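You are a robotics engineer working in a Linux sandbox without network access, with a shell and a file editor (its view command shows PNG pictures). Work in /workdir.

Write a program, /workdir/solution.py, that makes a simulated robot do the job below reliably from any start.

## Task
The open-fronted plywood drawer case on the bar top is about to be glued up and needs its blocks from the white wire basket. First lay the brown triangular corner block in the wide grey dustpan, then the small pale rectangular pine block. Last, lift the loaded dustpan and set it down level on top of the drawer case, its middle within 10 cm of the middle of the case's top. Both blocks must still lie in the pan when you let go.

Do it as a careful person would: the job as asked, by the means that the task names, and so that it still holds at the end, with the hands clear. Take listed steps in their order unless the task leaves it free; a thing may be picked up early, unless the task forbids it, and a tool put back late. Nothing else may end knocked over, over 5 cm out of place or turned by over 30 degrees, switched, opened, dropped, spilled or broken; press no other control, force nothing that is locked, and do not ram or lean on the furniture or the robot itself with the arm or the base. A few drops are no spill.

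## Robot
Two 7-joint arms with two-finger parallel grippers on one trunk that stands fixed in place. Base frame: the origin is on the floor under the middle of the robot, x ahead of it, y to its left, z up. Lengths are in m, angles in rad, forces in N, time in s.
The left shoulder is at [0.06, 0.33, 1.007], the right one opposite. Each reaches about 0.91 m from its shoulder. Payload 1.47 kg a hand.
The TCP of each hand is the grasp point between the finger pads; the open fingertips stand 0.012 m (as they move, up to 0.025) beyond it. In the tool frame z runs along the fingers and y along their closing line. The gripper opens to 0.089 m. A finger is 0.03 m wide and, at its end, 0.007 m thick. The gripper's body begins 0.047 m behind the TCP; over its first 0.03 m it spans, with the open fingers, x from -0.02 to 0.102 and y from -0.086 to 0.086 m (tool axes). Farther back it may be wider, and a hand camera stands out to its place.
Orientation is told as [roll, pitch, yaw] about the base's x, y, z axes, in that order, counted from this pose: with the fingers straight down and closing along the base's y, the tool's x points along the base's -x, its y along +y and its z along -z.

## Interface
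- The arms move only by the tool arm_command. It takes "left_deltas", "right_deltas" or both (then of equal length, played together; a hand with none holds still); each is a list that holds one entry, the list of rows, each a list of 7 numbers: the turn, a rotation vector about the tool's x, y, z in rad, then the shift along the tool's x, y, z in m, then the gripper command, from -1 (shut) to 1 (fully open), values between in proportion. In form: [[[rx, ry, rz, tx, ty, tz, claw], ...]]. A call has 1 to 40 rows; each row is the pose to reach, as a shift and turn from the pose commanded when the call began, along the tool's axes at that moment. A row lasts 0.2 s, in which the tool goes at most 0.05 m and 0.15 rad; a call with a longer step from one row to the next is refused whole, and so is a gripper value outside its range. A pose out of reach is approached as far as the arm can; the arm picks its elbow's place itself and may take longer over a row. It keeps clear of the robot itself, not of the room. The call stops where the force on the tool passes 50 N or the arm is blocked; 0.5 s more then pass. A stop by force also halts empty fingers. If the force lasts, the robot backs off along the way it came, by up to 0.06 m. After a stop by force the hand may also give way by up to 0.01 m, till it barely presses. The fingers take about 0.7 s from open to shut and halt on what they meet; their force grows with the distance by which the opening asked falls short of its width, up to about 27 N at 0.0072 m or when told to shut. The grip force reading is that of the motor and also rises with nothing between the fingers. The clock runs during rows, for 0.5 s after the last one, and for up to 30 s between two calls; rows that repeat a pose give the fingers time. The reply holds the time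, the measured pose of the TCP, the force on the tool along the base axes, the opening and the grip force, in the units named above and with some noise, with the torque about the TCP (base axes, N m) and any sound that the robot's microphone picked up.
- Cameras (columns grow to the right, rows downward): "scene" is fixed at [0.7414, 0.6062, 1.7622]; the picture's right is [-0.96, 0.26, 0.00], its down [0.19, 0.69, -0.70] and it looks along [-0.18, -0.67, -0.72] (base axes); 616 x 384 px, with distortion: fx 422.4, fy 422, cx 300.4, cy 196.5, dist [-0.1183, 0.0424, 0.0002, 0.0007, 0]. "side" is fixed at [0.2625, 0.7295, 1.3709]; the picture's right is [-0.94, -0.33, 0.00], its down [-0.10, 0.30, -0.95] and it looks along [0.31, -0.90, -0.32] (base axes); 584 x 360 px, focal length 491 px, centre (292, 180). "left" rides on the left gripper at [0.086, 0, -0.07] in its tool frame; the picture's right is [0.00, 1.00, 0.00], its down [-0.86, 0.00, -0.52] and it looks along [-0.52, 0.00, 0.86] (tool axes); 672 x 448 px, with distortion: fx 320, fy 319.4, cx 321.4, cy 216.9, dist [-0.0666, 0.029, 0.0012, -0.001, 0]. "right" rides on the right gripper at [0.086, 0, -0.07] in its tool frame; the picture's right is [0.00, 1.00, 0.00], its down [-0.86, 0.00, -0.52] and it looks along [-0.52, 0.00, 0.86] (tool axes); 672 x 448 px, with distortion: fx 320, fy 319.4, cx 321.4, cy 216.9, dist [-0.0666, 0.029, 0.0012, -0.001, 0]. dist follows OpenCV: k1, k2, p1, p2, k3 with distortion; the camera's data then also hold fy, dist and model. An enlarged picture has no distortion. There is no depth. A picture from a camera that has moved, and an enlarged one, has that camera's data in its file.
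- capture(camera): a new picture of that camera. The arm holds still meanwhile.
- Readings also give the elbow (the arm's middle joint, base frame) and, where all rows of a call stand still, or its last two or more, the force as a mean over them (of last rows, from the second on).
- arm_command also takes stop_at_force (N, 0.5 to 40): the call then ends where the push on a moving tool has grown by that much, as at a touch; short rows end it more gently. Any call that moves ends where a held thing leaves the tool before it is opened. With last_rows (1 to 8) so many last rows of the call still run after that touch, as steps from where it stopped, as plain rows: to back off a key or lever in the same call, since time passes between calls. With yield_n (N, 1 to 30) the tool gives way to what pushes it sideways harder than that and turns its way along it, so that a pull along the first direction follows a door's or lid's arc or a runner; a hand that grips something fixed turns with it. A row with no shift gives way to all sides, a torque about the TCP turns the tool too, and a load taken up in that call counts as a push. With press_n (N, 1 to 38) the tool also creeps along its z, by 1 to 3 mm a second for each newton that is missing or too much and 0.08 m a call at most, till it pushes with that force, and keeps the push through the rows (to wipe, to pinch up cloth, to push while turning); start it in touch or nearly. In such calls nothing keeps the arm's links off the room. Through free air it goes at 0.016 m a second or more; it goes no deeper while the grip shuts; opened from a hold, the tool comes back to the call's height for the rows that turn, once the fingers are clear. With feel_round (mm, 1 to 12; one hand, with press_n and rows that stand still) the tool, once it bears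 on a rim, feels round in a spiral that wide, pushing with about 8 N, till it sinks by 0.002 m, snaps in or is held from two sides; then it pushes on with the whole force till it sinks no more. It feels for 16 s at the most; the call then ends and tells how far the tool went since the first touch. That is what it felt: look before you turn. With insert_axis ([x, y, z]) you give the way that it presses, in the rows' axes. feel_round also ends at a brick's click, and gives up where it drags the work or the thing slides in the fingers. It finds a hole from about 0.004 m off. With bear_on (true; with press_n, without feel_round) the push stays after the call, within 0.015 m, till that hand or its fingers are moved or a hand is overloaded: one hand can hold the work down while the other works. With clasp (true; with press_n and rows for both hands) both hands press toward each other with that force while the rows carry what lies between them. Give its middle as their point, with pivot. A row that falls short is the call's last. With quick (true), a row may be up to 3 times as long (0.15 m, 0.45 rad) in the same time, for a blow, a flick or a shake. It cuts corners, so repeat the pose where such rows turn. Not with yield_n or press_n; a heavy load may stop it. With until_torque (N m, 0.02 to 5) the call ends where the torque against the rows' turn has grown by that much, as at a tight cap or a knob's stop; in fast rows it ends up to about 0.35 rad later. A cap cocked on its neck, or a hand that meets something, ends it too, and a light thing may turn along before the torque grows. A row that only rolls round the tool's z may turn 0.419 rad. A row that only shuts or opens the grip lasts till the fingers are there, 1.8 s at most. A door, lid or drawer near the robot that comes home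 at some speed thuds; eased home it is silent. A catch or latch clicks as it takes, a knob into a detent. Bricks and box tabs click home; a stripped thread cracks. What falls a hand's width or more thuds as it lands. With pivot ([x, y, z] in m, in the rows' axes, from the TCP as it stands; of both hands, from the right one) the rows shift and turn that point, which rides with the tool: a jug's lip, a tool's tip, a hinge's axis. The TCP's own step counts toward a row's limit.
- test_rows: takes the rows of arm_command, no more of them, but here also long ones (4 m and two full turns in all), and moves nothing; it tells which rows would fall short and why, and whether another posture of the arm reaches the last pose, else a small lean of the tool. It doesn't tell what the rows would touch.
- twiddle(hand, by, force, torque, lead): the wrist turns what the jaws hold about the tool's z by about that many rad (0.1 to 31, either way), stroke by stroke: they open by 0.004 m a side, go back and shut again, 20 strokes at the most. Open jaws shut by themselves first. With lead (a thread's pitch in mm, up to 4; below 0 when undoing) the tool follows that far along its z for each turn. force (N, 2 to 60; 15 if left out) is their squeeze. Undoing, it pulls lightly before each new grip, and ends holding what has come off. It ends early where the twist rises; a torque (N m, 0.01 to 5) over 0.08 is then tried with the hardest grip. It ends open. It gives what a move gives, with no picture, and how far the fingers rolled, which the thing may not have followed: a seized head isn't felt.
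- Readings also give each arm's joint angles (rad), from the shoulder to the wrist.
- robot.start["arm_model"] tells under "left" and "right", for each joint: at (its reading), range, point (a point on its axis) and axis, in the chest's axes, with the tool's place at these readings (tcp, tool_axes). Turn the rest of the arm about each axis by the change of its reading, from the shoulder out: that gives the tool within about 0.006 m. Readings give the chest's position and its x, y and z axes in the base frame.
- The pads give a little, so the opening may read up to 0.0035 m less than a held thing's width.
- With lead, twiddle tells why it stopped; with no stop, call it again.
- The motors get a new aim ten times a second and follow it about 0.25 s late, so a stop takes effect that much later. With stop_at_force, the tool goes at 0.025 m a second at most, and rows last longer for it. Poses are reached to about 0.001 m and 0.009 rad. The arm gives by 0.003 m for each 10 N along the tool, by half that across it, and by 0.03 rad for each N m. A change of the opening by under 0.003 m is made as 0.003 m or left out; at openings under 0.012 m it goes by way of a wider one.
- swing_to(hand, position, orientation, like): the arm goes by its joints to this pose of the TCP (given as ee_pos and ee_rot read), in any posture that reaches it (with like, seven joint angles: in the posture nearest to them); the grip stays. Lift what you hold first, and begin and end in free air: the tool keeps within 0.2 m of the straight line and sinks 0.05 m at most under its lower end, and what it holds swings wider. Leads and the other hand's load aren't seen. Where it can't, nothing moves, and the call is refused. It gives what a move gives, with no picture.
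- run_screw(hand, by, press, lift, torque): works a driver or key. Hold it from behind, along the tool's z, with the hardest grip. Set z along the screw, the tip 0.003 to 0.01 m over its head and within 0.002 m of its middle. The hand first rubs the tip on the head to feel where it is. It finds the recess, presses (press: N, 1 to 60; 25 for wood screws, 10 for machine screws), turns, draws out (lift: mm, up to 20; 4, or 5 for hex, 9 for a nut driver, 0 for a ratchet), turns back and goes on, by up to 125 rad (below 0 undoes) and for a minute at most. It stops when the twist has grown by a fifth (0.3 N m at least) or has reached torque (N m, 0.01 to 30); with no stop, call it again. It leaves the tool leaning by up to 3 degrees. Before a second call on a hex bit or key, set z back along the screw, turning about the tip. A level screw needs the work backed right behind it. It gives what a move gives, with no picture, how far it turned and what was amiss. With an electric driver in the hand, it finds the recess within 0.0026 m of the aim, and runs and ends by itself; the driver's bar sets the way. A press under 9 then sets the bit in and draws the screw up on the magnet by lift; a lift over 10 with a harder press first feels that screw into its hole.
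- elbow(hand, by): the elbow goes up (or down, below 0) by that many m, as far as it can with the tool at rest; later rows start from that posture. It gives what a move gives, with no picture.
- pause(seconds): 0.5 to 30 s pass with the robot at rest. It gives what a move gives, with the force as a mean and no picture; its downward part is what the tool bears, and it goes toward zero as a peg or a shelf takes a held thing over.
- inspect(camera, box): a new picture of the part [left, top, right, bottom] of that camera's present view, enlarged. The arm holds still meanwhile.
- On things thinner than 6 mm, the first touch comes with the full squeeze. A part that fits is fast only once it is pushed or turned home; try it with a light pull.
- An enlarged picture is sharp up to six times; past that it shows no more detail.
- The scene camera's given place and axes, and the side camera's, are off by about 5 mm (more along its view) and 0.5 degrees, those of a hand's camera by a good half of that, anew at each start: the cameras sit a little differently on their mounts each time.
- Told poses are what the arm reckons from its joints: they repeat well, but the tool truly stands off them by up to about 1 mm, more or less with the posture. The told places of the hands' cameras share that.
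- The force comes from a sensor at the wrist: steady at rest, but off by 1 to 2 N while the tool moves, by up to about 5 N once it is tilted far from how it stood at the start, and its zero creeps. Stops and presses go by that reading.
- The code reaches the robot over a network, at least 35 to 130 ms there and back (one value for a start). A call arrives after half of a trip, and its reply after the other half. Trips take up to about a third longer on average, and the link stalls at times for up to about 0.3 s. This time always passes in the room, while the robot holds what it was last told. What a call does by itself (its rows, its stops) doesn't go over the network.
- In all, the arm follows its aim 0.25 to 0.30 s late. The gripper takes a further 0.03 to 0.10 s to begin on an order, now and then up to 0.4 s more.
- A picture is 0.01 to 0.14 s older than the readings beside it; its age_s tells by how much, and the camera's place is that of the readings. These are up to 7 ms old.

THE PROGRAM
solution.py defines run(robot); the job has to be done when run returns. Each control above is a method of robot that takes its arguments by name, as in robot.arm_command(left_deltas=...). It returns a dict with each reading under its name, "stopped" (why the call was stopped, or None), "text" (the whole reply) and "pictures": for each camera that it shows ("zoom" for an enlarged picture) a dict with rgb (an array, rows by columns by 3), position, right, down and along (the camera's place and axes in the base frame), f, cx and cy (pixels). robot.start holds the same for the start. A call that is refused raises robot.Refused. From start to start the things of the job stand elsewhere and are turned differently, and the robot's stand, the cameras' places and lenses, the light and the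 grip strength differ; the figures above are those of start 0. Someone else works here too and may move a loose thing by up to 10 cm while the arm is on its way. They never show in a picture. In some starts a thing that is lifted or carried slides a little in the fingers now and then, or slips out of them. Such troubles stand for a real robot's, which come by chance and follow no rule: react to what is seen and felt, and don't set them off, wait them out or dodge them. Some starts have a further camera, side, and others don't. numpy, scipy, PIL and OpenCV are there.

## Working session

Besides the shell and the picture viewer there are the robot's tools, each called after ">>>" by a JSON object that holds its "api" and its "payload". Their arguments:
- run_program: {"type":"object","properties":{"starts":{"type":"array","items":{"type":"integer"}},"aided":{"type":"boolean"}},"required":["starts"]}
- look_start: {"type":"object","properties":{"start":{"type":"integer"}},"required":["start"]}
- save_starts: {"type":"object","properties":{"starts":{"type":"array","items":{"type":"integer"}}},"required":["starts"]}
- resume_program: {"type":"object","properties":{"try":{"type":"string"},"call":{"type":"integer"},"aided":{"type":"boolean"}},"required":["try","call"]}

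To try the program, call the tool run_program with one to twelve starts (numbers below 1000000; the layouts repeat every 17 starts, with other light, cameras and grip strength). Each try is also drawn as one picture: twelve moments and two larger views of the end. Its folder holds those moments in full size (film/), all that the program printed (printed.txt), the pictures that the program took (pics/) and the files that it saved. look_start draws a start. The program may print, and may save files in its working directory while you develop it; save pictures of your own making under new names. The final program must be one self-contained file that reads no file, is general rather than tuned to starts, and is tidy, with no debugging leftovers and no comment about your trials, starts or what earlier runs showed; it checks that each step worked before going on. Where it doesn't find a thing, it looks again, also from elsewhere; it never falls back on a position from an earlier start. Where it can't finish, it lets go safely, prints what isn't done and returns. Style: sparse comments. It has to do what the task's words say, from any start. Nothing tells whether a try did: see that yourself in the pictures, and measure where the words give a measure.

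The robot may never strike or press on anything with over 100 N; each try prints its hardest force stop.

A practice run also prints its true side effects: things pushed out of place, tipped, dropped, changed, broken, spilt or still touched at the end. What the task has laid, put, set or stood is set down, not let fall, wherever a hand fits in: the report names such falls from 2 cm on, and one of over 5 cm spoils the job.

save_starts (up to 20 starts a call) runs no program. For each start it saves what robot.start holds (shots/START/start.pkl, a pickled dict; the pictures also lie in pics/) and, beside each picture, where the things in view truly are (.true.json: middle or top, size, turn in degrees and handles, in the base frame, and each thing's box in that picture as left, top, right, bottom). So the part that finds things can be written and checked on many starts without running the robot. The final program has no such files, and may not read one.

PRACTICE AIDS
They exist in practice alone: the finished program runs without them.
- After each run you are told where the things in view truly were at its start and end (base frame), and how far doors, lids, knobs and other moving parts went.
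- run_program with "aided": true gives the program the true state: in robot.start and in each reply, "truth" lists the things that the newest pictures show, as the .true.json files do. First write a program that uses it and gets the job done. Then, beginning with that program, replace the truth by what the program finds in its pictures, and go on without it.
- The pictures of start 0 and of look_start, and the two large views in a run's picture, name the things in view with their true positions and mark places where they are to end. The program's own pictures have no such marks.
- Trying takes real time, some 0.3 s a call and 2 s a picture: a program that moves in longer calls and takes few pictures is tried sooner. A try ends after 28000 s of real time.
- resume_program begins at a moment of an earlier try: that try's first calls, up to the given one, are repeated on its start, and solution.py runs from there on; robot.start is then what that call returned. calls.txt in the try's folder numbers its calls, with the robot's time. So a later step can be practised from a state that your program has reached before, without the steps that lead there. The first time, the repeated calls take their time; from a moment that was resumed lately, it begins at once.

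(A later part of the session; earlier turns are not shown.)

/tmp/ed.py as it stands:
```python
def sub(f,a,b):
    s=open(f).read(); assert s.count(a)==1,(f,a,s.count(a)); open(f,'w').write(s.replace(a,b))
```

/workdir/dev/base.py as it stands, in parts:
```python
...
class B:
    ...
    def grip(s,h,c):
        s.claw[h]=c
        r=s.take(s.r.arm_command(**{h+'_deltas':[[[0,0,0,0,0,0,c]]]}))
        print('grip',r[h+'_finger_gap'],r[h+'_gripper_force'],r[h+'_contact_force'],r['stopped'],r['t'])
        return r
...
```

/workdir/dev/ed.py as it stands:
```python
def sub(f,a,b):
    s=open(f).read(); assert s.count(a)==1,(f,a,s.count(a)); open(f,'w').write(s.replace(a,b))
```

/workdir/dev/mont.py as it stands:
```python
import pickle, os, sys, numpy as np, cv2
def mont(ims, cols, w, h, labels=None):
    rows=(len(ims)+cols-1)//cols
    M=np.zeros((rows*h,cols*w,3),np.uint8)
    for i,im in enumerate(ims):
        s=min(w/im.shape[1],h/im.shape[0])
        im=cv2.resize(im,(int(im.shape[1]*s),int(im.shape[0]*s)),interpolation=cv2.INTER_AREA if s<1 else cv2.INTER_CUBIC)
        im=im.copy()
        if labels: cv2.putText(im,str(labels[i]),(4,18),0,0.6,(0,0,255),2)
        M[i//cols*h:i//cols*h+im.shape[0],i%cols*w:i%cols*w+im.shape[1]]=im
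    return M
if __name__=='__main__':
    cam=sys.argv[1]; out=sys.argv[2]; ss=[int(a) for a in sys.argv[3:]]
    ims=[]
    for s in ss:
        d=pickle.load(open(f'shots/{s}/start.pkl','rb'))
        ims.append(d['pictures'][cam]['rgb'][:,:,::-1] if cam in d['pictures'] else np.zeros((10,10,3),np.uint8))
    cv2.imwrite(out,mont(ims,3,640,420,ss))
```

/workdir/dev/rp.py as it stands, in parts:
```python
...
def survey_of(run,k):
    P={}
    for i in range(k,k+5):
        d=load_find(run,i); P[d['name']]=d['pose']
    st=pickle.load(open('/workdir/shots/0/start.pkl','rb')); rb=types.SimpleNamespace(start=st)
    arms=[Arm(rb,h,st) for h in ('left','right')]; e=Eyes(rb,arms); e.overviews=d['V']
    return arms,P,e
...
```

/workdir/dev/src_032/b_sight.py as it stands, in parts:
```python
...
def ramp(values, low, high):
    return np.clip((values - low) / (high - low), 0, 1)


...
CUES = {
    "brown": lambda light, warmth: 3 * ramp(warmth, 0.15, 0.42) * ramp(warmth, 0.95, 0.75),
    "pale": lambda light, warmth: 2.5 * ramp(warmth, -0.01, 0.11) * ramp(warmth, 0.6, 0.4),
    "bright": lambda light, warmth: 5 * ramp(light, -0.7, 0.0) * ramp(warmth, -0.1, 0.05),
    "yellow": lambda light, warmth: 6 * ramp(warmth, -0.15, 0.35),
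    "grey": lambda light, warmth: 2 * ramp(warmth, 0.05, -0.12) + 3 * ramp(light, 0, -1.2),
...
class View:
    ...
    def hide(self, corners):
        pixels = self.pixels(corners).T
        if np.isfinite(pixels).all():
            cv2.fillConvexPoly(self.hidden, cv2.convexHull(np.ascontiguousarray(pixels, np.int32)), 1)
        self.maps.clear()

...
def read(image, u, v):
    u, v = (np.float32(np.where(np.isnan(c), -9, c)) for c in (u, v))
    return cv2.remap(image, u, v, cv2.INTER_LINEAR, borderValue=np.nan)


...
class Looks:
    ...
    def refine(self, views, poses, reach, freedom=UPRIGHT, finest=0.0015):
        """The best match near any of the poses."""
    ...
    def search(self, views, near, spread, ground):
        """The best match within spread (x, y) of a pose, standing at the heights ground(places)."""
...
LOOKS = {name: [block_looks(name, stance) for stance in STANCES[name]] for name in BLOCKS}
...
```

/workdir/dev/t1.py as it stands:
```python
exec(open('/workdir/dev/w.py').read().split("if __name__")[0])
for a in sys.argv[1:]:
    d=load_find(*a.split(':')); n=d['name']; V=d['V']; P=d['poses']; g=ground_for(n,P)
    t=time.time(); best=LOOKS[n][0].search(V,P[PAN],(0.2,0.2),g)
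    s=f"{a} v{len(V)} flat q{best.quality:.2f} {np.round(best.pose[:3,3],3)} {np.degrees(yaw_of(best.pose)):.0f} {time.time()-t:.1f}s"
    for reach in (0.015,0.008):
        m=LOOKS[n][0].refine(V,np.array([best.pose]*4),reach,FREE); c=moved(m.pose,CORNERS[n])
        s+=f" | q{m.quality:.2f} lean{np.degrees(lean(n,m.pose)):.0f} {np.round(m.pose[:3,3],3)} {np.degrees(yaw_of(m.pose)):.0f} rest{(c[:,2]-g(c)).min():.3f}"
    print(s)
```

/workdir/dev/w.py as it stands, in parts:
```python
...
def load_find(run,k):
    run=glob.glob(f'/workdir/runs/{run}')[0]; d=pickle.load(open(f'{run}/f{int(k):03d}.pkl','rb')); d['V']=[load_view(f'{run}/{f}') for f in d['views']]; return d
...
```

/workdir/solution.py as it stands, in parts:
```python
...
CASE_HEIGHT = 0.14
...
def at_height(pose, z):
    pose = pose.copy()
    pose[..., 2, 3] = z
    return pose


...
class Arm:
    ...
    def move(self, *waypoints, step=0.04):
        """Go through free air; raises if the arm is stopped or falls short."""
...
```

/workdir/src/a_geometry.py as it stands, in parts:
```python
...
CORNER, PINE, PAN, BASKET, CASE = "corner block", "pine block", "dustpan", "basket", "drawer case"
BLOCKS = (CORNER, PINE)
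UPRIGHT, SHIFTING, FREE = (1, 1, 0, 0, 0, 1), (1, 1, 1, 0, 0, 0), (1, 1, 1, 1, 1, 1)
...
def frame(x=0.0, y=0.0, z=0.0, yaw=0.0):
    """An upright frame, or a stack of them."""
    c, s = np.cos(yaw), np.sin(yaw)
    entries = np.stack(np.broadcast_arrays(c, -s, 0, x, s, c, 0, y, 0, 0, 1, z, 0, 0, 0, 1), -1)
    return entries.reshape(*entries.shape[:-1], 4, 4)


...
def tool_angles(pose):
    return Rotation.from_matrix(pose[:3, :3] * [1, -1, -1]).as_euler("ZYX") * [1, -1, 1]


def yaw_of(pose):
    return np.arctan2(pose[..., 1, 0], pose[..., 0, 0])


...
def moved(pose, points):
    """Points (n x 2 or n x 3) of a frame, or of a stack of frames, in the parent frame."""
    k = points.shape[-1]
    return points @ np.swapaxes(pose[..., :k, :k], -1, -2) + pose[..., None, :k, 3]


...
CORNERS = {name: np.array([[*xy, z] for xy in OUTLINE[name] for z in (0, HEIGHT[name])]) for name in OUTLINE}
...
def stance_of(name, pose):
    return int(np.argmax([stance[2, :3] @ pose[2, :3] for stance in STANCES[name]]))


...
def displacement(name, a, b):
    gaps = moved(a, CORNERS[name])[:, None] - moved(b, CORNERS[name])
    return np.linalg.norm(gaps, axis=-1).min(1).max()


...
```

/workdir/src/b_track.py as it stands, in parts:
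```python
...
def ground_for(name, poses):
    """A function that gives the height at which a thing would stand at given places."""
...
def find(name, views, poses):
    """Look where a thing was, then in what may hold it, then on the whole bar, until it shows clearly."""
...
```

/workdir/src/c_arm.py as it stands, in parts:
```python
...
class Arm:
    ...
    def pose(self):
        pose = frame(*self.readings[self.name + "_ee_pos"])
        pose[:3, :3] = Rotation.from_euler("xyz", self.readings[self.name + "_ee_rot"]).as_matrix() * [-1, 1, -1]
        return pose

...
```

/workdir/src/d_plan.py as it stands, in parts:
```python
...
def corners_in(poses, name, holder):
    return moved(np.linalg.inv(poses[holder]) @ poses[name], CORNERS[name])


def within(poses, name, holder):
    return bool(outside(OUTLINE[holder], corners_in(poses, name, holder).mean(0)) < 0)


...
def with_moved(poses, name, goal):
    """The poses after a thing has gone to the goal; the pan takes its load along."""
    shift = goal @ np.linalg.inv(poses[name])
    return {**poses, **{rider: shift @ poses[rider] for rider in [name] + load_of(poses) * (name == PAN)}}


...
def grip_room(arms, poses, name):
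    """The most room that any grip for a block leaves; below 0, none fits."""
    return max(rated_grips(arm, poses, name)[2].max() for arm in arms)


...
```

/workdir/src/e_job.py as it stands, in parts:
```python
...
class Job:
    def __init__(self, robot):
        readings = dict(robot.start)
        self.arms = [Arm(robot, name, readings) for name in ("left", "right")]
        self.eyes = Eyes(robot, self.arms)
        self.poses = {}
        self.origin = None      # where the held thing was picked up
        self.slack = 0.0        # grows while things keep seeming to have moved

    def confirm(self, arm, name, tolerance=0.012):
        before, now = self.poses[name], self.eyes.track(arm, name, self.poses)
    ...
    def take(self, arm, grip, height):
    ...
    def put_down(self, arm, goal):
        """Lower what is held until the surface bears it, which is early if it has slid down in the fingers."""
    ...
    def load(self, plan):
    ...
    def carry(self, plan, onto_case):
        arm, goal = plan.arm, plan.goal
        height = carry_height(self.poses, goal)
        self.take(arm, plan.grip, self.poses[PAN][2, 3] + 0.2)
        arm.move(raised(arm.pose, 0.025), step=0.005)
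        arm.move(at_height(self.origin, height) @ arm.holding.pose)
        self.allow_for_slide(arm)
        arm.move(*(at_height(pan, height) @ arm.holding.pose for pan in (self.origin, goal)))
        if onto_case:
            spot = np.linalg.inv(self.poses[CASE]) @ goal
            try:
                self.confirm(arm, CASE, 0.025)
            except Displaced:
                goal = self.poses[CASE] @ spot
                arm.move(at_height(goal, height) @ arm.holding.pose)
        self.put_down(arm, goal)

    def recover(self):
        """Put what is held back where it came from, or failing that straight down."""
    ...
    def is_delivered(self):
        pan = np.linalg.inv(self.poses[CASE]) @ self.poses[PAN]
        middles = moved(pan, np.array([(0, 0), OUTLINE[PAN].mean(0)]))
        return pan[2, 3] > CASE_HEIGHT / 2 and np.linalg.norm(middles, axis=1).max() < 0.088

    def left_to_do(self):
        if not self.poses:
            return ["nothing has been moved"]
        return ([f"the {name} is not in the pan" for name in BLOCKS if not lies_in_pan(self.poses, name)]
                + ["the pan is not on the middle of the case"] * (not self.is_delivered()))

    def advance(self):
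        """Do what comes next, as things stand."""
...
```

```bash
cd /workdir; cat > dev/t2.py <<'E'
exec(open('/workdir/dev/w.py').read().split("if __name__")[0])
import random
random.seed(1)
alts={'now':CUES['brown'],
 'hi55':lambda l,w: 4.4*ramp(w,0.15,0.55)*ramp(w,0.95,0.75),
 'hi65':lambda l,w: 5.5*ramp(w,0.15,0.65)*ramp(w,0.95,0.75),
 'lo22':lambda l,w: 4.4*ramp(w,0.22,0.55)*ramp(w,0.95,0.75)}
fs=[f for f in glob.glob('/workdir/runs/02[0-68]_*/f*.pkl')+glob.glob('/workdir/runs/032_*/f0[0-6]*.pkl') if pickle.load(open(f,'rb'))['name']==CORNER]
random.shuffle(fs); fs=[f'/workdir/runs/037_start82/f{k:03d}.pkl' for k in (4,7,12)]+fs[:110]
R=[]
for f in fs:
    d=load_find(f.split('/')[-2],f[-7:-4]); V=d['V']; looks=LOOKS[CORNER][stance_of(CORNER,d['pose'])]; row=[]
    for k,c in alts.items():
        CUES['brown']=c
        for v in V: v.maps.clear()
        m=looks.refine(V,d['pose'][None],0.004,FREE if '037' in f else UPRIGHT)
        e=displacement(CORNER,m.pose,d['true'])*1000 if d['true'] is not None else np.nan
        row+=[m.quality,e]
    R.append(row)
    if '037' in f: print(np.round(row,2))
R=np.array(R[3:]); R=R[R[:,0]>0.25]; print(list(alts)); print(np.nanpercentile(R,[0,5,25,50,75,95],axis=0).round(2))
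E
time python3 dev/t2.py
```

```text
[0.29  nan 0.43  nan 0.49  nan 0.45  nan]
[0.28  nan 0.4   nan 0.49  nan 0.41  nan]
[0.26  nan 0.37  nan 0.41  nan 0.36  nan]
['now', 'hi55', 'hi65', 'lo22']
[[ 0.43  0.57  0.45  0.57  0.45  0.57  0.39  0.83]
 [ 0.45  0.91  0.46  1.02  0.47  1.    0.43  1.11]
 [ 0.56  1.92  0.57  1.83  0.57  1.82  0.52  2.13]
 [ 0.64  3.38  0.65  3.36  0.65  3.38  0.61  3.47]
 [ 0.69  6.41  0.69  6.74  0.69  6.81  0.69  7.07]
 [ 0.69 30.2   0.7  30.27  0.7  30.4   0.7  30.59]]
real	0m14.714s
user	0m12.339s
sys	0m1.082s
```

```bash
cd /workdir; cat > dev/t3.py <<'E'
exec(open('/workdir/dev/w.py').read().split("if __name__")[0])
alts={'now':CUES['brown'],'hi65':lambda l,w: 5.5*ramp(w,0.15,0.65)*ramp(w,0.95,0.75)}
for r in sorted(glob.glob('/workdir/runs/02[0-2]_*')+glob.glob('/workdir/runs/032_*'))[int(sys.argv[1])::4]:
    d=load_find(r.split('/')[-1],4)
    if d['name']!=CORNER: continue
    V=d['V']; c=moved(d['pose'],CORNERS[CORNER]); s=r[-12:]
    for k,cue in alts.items():
        CUES['brown']=cue
        for v in V: v.maps.clear()
        m=LOOKS[CORNER][0].search(V,frame(x=0.65),(0.4,0.8),ground_for(CORNER,d['poses'])); s+=f' | true {m.quality:.2f} {displacement(CORNER,m.pose,d["pose"])*1000:.0f}'
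    for v in V: v.hide(c+0.6*(c-c.mean(0)))
    for k,cue in alts.items():
        CUES['brown']=cue
        for v in V: v.maps.clear()
        m=LOOKS[CORNER][0].search(V,frame(x=0.65),(0.4,0.8),ground_for(CORNER,d['poses'])); s+=f' | false {m.quality:.2f} {np.round(m.pose[:2,3],2)}'
    print(s,flush=True)
E
time (python3 dev/t3.py 0 > /tmp/a.txt & python3 dev/t3.py 2 > /tmp/b.txt; wait); cat /tmp/a.txt /tmp/b.txt
```

```text
/020_start26 | true 0.63 0 | true 0.64 0 | false 0.01 [ 0.82 -0.4 ] | false 0.01 [ 0.82 -0.4 ]
/020_start40 | true 0.60 0 | true 0.61 0 | false 0.16 [0.79 0.54] | false 0.18 [0.79 0.54]
/021_start43 | true 0.63 0 | true 0.64 1 | false 0.01 [ 0.81 -0.4 ] | false 0.10 [0.87 0.44]
/021_start48 | true 0.59 0 | true 0.60 0 | false 0.16 [0.85 0.64] | false 0.13 [0.85 0.59]
/022_start53 | true 0.59 0 | true 0.59 0 | false 0.16 [0.81 0.54] | false 0.21 [0.81 0.54]
/022_start60 | true 0.55 0 | true 0.58 1 | false 0.19 [0.84 0.54] | false 0.12 [0.84 0.54]
/032_start83 | true 0.60 1 | true 0.61 1 | false 0.10 [0.69 0.34] | false 0.13 [0.69 0.34]
/020_start38 | true 0.65 0 | true 0.65 0 | false 0.18 [0.46 0.55] | false 0.18 [0.45 0.55]
/021_start37 | true 0.62 0 | true 0.63 0 | false 0.27 [0.46 0.55] | false 0.27 [0.46 0.55]
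/021_start46 | true 0.66 0 | true 0.66 1 | false 0.21 [0.45 0.55] | false 0.20 [0.45 0.55]
/021_start51 | true 0.61 0 | true 0.62 1 | false 0.11 [0.85 0.49] | false 0.09 [0.87 0.39]
/022_start57 | true 0.57 0 | true 0.57 0 | false 0.17 [0.79 0.54] | false 0.18 [0.79 0.54]
/032_start77 | true 0.58 0 | true 0.59 0 | false 0.03 [ 0.85 -0.33] | false 0.08 [0.84 0.54]
/032_start86 | true 0.66 0 | true 0.67 1 | false 0.06 [ 0.67 -0.62] | false 0.06 [ 0.67 -0.62]
real	3m26.814s
user	6m49.864s
sys	0m0.583s
```

```bash
cd /workdir; python3 - <<'E'
exec(open('dev/ed.py').read())
sub('src/b_sight.py','3 * ramp(warmth, 0.15, 0.42)','5.5 * ramp(warmth, 0.15, 0.65)')
E
python3 dev/t1.py 037_start82:4 037_start82:7 037_start82:8 037_start82:12 037_start82:14 032_start77:48 032_start86:42 032_start84:36; head -30 dev/rp.py
```

```text
037_start82:4 v4 flat q0.37 [ 0.748 -0.197  0.898] -41 0.4s | q0.49 lean13 [ 0.742 -0.196  0.896] -40 rest0.001 | q0.49 lean13 [ 0.742 -0.196  0.896] -40 rest0.001
037_start82:7 v8 flat q0.35 [ 0.751 -0.196  0.898] -37 0.9s | q0.49 lean15 [ 0.741 -0.196  0.897] -39 rest0.002 | q0.49 lean15 [ 0.742 -0.195  0.897] -39 rest0.001
037_start82:8 v12 flat q0.34 [ 0.751 -0.195  0.898] -37 1.3s | q0.47 lean14 [ 0.741 -0.196  0.898] -40 rest0.002 | q0.47 lean15 [ 0.741 -0.195  0.897] -40 rest0.001
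037_start82:12 v4 flat q0.41 [ 0.752 -0.202  0.898] -38 0.4s | q0.55 lean17 [ 0.741 -0.195  0.896] -40 rest-0.000 | q0.55 lean15 [ 0.742 -0.194  0.896] -39 rest-0.001
037_start82:14 v8 flat q0.35 [ 0.751 -0.195  0.898] -38 0.8s | q0.50 lean17 [ 0.741 -0.196  0.897] -40 rest0.001 | q0.50 lean16 [ 0.741 -0.196  0.898] -40 rest0.002
032_start77:48 v4 flat q0.45 [ 0.55  -0.205  0.898] 174 0.4s | q0.53 lean7 [ 0.548 -0.206  0.905] 173 rest-0.000 | q0.53 lean6 [ 0.548 -0.206  0.904] 173 rest0.000
032_start86:42 v4 flat q0.58 [ 0.835 -0.524  1.038] -104 0.4s | q0.67 lean13 [ 0.848 -0.53   1.034] -103 rest-0.019 | q0.68 lean14 [ 0.843 -0.528  1.04 ] -104 rest-0.014
032_start84:36 v4 flat q0.56 [ 0.46  -0.146  0.898] 177 0.4s | q0.61 lean6 [ 0.458 -0.143  0.893] 175 rest-0.008 | q0.61 lean7 [ 0.458 -0.143  0.893] 175 rest-0.009
"""replay planning from a logged survey: rp.py RUN k(first find of the survey)"""
import sys; sys.path.insert(0,'/workdir/dev')
import types
exec(open('/workdir/dev/w.py').read().split("if __name__")[0])
exec(''.join(open(f'/workdir/src/{n}.py').read() for n in ('c_arm','d_plan')))
def survey_of(run,k):
    P={}
    for i in range(k,k+5):
        d=load_find(run,i); P[d['name']]=d['pose']
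    st=pickle.load(open('/workdir/shots/0/start.pkl','rb')); rb=types.SimpleNamespace(start=st)
    arms=[Arm(rb,h,st) for h in ('left','right')]; e=Eyes(rb,arms); e.overviews=d['V']
    return arms,P,e
if __name__=='__main__':
  for k in sys.argv[2:]:
    arms,P,e=survey_of(sys.argv[1],int(k)); nb=cl=e.clutter(P)
    pc0=plan_carry; pr0=plan_rest; log=[]
    def plan_carry(arms,poses,goals,c):
        r=pc0(arms,poses,goals,c)
        if len(goals)==1: log.append([np.round(goals[0][:2,3],2).tolist(),round(np.degrees(yaw_of(goals[0]))),bool(r)])
        return r
    r=plan_shift(arms,P,[CORNER,PINE],cl); print(k,r and r.goal[:2,3],len(log),log[:40])
    plan_carry=pc0
    for arm,grip in []:
        tool=P[PAN]@grip.pose; tools=np.array([tool,lead_in(PAN,tool)])
        print(arm.name,grip.side,np.round(np.degrees(tool_angles(grip.pose))),'room',arm.room(tools,grip.opening,solids(P,[BASKET,CASE])).round(3),'strain',np.round(arm.strain(*tools),2),[np.round(x,2) for x in arm.wrist(tools)[1]])
    im=np.full((400,760,3),255,np.uint8); px=lambda p:np.int32(np.c_[380-p[:,1]*400,420-p[:,0]*400])
    for p in px(nb): cv2.circle(im,tuple(map(int,p)),2,(180,180,180),-1)
    for p in px(cl): cv2.circle(im,tuple(map(int,p)),2,(0,0,0),-1)
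    for n in P: cv2.polylines(im,[px(footprint(n,P[n]))],True,(0,0,255))
    cv2.imwrite('/workdir/dev/m1.png',im)
```

```bash
cd /workdir; cat > dev/t4.py <<'E'
exec(open('/workdir/dev/rp.py').read().split("if __name__=='__main__':\n  for k")[0])
exec(open('/workdir/src/e_job.py').read())
arms,P,e=survey_of('037_start82',1)
P[CORNER]=find(CORNER,e.overviews,{k:v for k,v in P.items() if k not in BLOCKS}).pose
def step(P,label):
    j=Job.__new__(Job); j.arms,j.poses,j.eyes=arms,P,e; out=[]
    for m in ('load','drag','carry'): setattr(j,m,lambda plan,m=m,**k: out.append((m,plan,k)))
    print(label,'todo',j.left_to_do(),'room',round(grip_room(arms,P,CORNER),3),'xmax',corners_in(P,CORNER,PAN)[:,0].max().round(3),'within',within(P,CORNER,PAN)); t=time.time()
    try: j.advance()
    except Setback as s: print('  ',s); return
    m,p,k=out[0]; print('  ',m,p.grip.name,p.arm.name,f'c{p.cost:.1f}',np.round(P[p.grip.name][:3,3],3),'->',np.round(p.goal[:3,3],3),round(np.degrees(yaw_of(p.goal))),np.round(np.degrees(tool_angles(P[p.grip.name]@p.grip.pose))),k,f'{time.time()-t:.1f}s')
    return with_moved(P,p.grip.name,p.goal)
Q=P
for i in range(4):
    Q=step(Q,'bar')
    if not Q: break
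Q=with_moved(P,PAN,frame(0.837,-0.23,1.035,np.radians(5)))
for i in range(3):
    Q=step(Q,'case')
    if not Q: break
E
python3 dev/t4.py
```

```text
bar todo ['the corner block is not in the pan', 'the pan is not on the middle of the case'] room -1.0 xmax 0.184 within True
   carry dustpan right c7.4 [ 0.564 -0.172  0.895] -> [ 0.5   -0.512  0.895] 6 [ 6. 45.  0.] {'onto_case': False} 1.2s
bar todo ['the corner block is not in the pan', 'the pan is not on the middle of the case'] room 0.031 xmax 0.184 within True
   load corner block right c7.3 [ 0.678 -0.536  0.896] -> [ 0.566 -0.539  0.898] 96 [-74.  39. -17.] {} 0.1s
bar todo ['the pan is not on the middle of the case'] room 0.008 xmax 0.113 within True
   carry dustpan right c0.7 [ 0.5   -0.512  0.895] -> [ 0.832 -0.227  1.035] 5 [ 6. 45. -0.] {'onto_case': True} 0.0s
bar todo [] room -1.0 xmax 0.113 within True
   carry dustpan right c0.6 [ 0.832 -0.227  1.035] -> [ 0.832 -0.227  1.035] 5 [ 5. 45. -0.] {'onto_case': True} 0.0s
case todo ['the corner block is not in the pan'] room -1.0 xmax 0.184 within True
   carry dustpan right c7.1 [ 0.837 -0.23   1.035] -> [ 0.48  -0.55   0.895] 5 [ 5. 45. -0.] {'onto_case': False} 1.1s
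case todo ['the corner block is not in the pan', 'the pan is not on the middle of the case'] room 0.031 xmax 0.184 within True
   load corner block right c7.0 [ 0.658 -0.576  0.896] -> [ 0.546 -0.578  0.898] 95 [-76.  34. -16.] {} 0.1s
case todo ['the pan is not on the middle of the case'] room 0.008 xmax 0.113 within True
   carry dustpan right c0.7 [ 0.48  -0.55   0.895] -> [ 0.832 -0.227  1.035] 5 [ 5. 45. -0.] {'onto_case': True} 0.0s
```

```bash
cd /workdir; python3 - <<'E'
exec(open('dev/ed.py').read())
sub('src/e_job.py','''        self.slack = 0.0        # grows while things keep seeming to have moved
''','''        self.slack = 0.0        # grows while things keep seeming to have moved
        self.set_down = False   # a pan that has slipped onto the case is lifted and set down anew
''')
sub('src/e_job.py','''        self.take(arm, plan.grip, self.poses[PAN][2, 3] + 0.2)
''','''        self.take(arm, plan.grip, self.poses[PAN][2, 3] + 0.2)
        self.set_down = False
''')
sub('src/e_job.py','''                arm.move(at_height(goal, height) @ arm.holding.pose)
        self.put_down(arm, goal)
''','''                arm.move(at_height(goal, height) @ arm.holding.pose)
        self.put_down(arm, goal)
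        self.set_down = True
''')
sub('src/e_job.py','''        return pan[2, 3] > CASE_HEIGHT / 2 and''','''        return self.set_down and pan[2, 3] > CASE_HEIGHT / 2 and''')
sub('src/e_job.py','"the pan is not on the middle of the case"','"the pan has not been set on the middle of the case"')
E
dev/build.sh final; awk 'length>120' solution.py; python3 -m pyflakes solution.py 2>/dev/null; sed -n '/^class Job/,$p' solution.py
```

```text
1314 solution.py
class Job:
    def __init__(self, robot):
        readings = dict(robot.start)
        self.arms = [Arm(robot, name, readings) for name in ("left", "right")]
        self.eyes = Eyes(robot, self.arms)
        self.poses = {}
        self.origin = None      # where the held thing was picked up
        self.slack = 0.0        # grows while things keep seeming to have moved
        self.set_down = False   # a pan that has slipped onto the case is lifted and set down anew

    def confirm(self, arm, name, tolerance=0.012):
        before, now = self.poses[name], self.eyes.track(arm, name, self.poses)
        self.poses = with_moved(self.poses, name, now)
        if displacement(name, before, now) > tolerance + self.slack:
            self.slack += 0.003
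            raise Displaced(f"the {name} has moved")

    def close_in(self, arm, name, tool, height):
        """Come down from a height to the lead-in of a tool pose, watching the thing; returns the corrected pose."""
        for other in self.arms:
            if other is not arm and not arm.holding:
                other.park()
        kind = arm.holding.name if arm.holding else name
        tool = np.linalg.inv(self.poses[name]) @ tool
        arm.travel(arm.eased(at_height(lead_in(kind, self.poses[name] @ tool), height)))
        self.confirm(arm, name)
        arm.creep(lead_in(kind, self.poses[name] @ tool))
        self.confirm(arm, name)
        arm.move(lead_in(kind, self.poses[name] @ tool))
        return self.poses[name] @ tool

    def take(self, arm, grip, height):
        arm.opening = grip.opening
        tool = self.close_in(arm, grip.name, self.poses[grip.name] @ grip.pose, height)
        try:
            arm.creep(tool)
            arm.grasp(grip)
        except Setback:
            arm.move(lead_in(grip.name, arm.pose), step=0.01)
            raise
        self.origin = arm.load_pose

    def let_go(self, arm):
        name = arm.holding.name
        self.poses = with_moved(self.poses, name, arm.load_pose)
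        arm.release()
        arm.move(lead_in(name, arm.pose), step=0.01)

    def put_down(self, arm, goal):
        """Lower what is held until the surface bears it, which is early if it has slid down in the fingers."""
        name, tool = arm.holding.name, goal @ arm.holding.pose
        force, slide = (6, 0.055) if name == PAN else (3, 0.035)
        # An early stop is only believed once another push gets no further.
        before = np.inf
        while 0.023 < (left := arm.feel(raised(tool, -0.015), force)) < before - 0.004:
            before = left
        if not -0.013 < arm.pose[2, 3] - tool[2, 3] < slide:
            raise arm.mishap(tool, f"the {name} did not come to rest where it should")
        arm.holding = replace(arm.holding, pose=np.linalg.inv(goal) @ arm.pose)
        self.let_go(arm)

    def load(self, plan):
        arm, grip, name, side = plan.arm, plan.grip, plan.grip.name, plan.side
        height = hover_height(self.poses, name)
        self.take(arm, grip, height)
        tool = arm.pose
        if within(self.poses, name, BASKET):
            # Draw away from the wires, which would catch the block.
            corners = corners_in(self.poses, name, BASKET)[:, :2]
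            excess = corners - np.clip(corners, (-0.089, -0.169), (0.089, 0.169))
            tool[:2, 3] -= self.poses[BASKET][:2, :2] @ (excess.min(0) + excess.max(0))
        arm.move(raised(tool, 0.02), step=0.01)
        arm.move(at_height(tool, height), step=0.025)
        for _ in range(3):
            with suppress(Displaced):
                tool = plan.goal @ grip.pose
                tool = self.close_in(arm, PAN, tool, tool[2, 3] + 0.16)
                return self.put_down(arm, tool @ np.linalg.inv(grip.pose))
            plan = plan_lay(arm, self.poses, grip, spots_in_pan(self.poses, name, side))
            if not plan:
                raise Setback("the pan has moved out of reach")
        raise Setback("the pan does not stay in place")

    def drag(self, plan):
        arm, name = plan.arm, plan.grip.name
        shift = (plan.goal - self.poses[name])[:3, 3]
        arm.opening = 0.0
        tool = self.close_in(arm, name, self.poses[name] @ plan.grip.pose, hover_height(self.poses, name))
        if not 0.002 < arm.feel(raised(tool, -0.01), 3) < 0.022:
            raise arm.mishap(tool, f"the top of the {name} was not felt where it should be")
        arm.wipe(shift)
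        arm.move(lead_in(name, arm.pose), step=0.01)

    def allow_for_slide(self, arm):
        arm.holding = replace(arm.holding, pose=np.linalg.inv(self.eyes.held_pan(arm)) @ arm.pose)

    def carry(self, plan, onto_case):
        arm, goal = plan.arm, plan.goal
        height = carry_height(self.poses, goal)
        self.take(arm, plan.grip, self.poses[PAN][2, 3] + 0.2)
        self.set_down = False
        arm.move(raised(arm.pose, 0.025), step=0.005)
        arm.move(at_height(self.origin, height) @ arm.holding.pose)
        self.allow_for_slide(arm)
        arm.move(*(at_height(pan, height) @ arm.holding.pose for pan in (self.origin, goal)))
        if onto_case:
            spot = np.linalg.inv(self.poses[CASE]) @ goal
            try:
                self.confirm(arm, CASE, 0.025)
            except Displaced:
                goal = self.poses[CASE] @ spot
                arm.move(at_height(goal, height) @ arm.holding.pose)
        self.put_down(arm, goal)
        self.set_down = True

    def recover(self):
        """Put what is held back where it came from, or failing that straight down."""
        for arm in self.arms:
            with suppress(Setback):
                if arm.holding:
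                    arm.travel(arm.eased(at_height(self.origin @ arm.holding.pose, CRUISE + 0.001)))
                    self.put_down(arm, self.origin)
            with suppress(Setback):
                if arm.holding:
                    arm.feel(at_height(arm.pose, BAR), 5)
                    self.let_go(arm)

    def is_delivered(self):
        pan = np.linalg.inv(self.poses[CASE]) @ self.poses[PAN]
        middles = moved(pan, np.array([(0, 0), OUTLINE[PAN].mean(0)]))
        return self.set_down and pan[2, 3] > CASE_HEIGHT / 2 and np.linalg.norm(middles, axis=1).max() < 0.088

    def left_to_do(self):
        if not self.poses:
            return ["nothing has been moved"]
        return ([f"the {name} is not in the pan" for name in BLOCKS if not lies_in_pan(self.poses, name)]
                + ["the pan has not been set on the middle of the case"] * (not self.is_delivered()))

    def advance(self):
        """Do what comes next, as things stand."""
        arms, poses, blocks = self.arms, self.poses, []
        for name in BLOCKS:
            # A block that leans in the pan or lies on its lip is laid anew, if it can be.
            if lies_in_pan(poses, name, PAN_STRIP) and lean(name, poses[name]) < 0.1:
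                continue
            room = grip_room(arms, poses, name)
            if room < 0.005 and not blocks:
                if plan := plan_drag(arms, poses, name):
                    return self.drag(plan)
                if room < 0 and not within(poses, name, PAN):
                    raise Impasse(f"the {name} cannot be gripped")
            if room >= 0 or not lies_in_pan(poses, name):
                blocks.append(name)
        # A pan that is held by its wall can jolt its load out, so it is rather shifted to where the handle serves.
        for grips in (BY_HANDLE, ANY_GRIP):
            # The corner block is laid anew if the pan cannot be carried with it on that side.
            for todo in (blocks, [name for name in BLOCKS if name == CORNER or name in blocks]):
                if plan := plan_rest(arms, poses, todo, grips):
                    return self.load(plan) if todo else self.carry(plan, onto_case=True)
            if plan := plan_shift(arms, poses, blocks, grips, self.eyes.clutter(poses)):
                return self.carry(plan, onto_case=False)
        raise Impasse("the pan is out of reach")


def run(robot):
    job, setbacks = Job(robot), []
    for _ in range(40):
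        try:
            job.poses = job.eyes.survey(job.poses, len(setbacks))
            if not job.left_to_do():
                print("Done: both blocks lie in the pan, which stands on the middle of the case.")
                return
            job.advance()
            setbacks, job.slack = [], 0.0
        except Setback as setback:
            print(f"Setback: {setback}.")
            setbacks.append(setback)
            job.recover()
        if sum(isinstance(setback, Impasse) for setback in setbacks[-4:]) == 4:
            break
    for arm in job.arms:
        with suppress(Setback):
            arm.park()
    reasons = job.left_to_do() + [str(setback) for setback in setbacks[-1:]]
    print("Not done:", "; ".join(reasons or ["the result could not be checked"]) + ".")
```

```bash
cd /workdir; wc -l solution.py; python -c "import ast;ast.parse(open('solution.py').read())"; cp solution.py dev/final_034.py; ls; ls runs | tail -5
```

```text
1314 solution.py
dev
pics
runs
shots
solution.py
src
start0
033_start85
033_start87
035_start103
036_start103
037_start82
```

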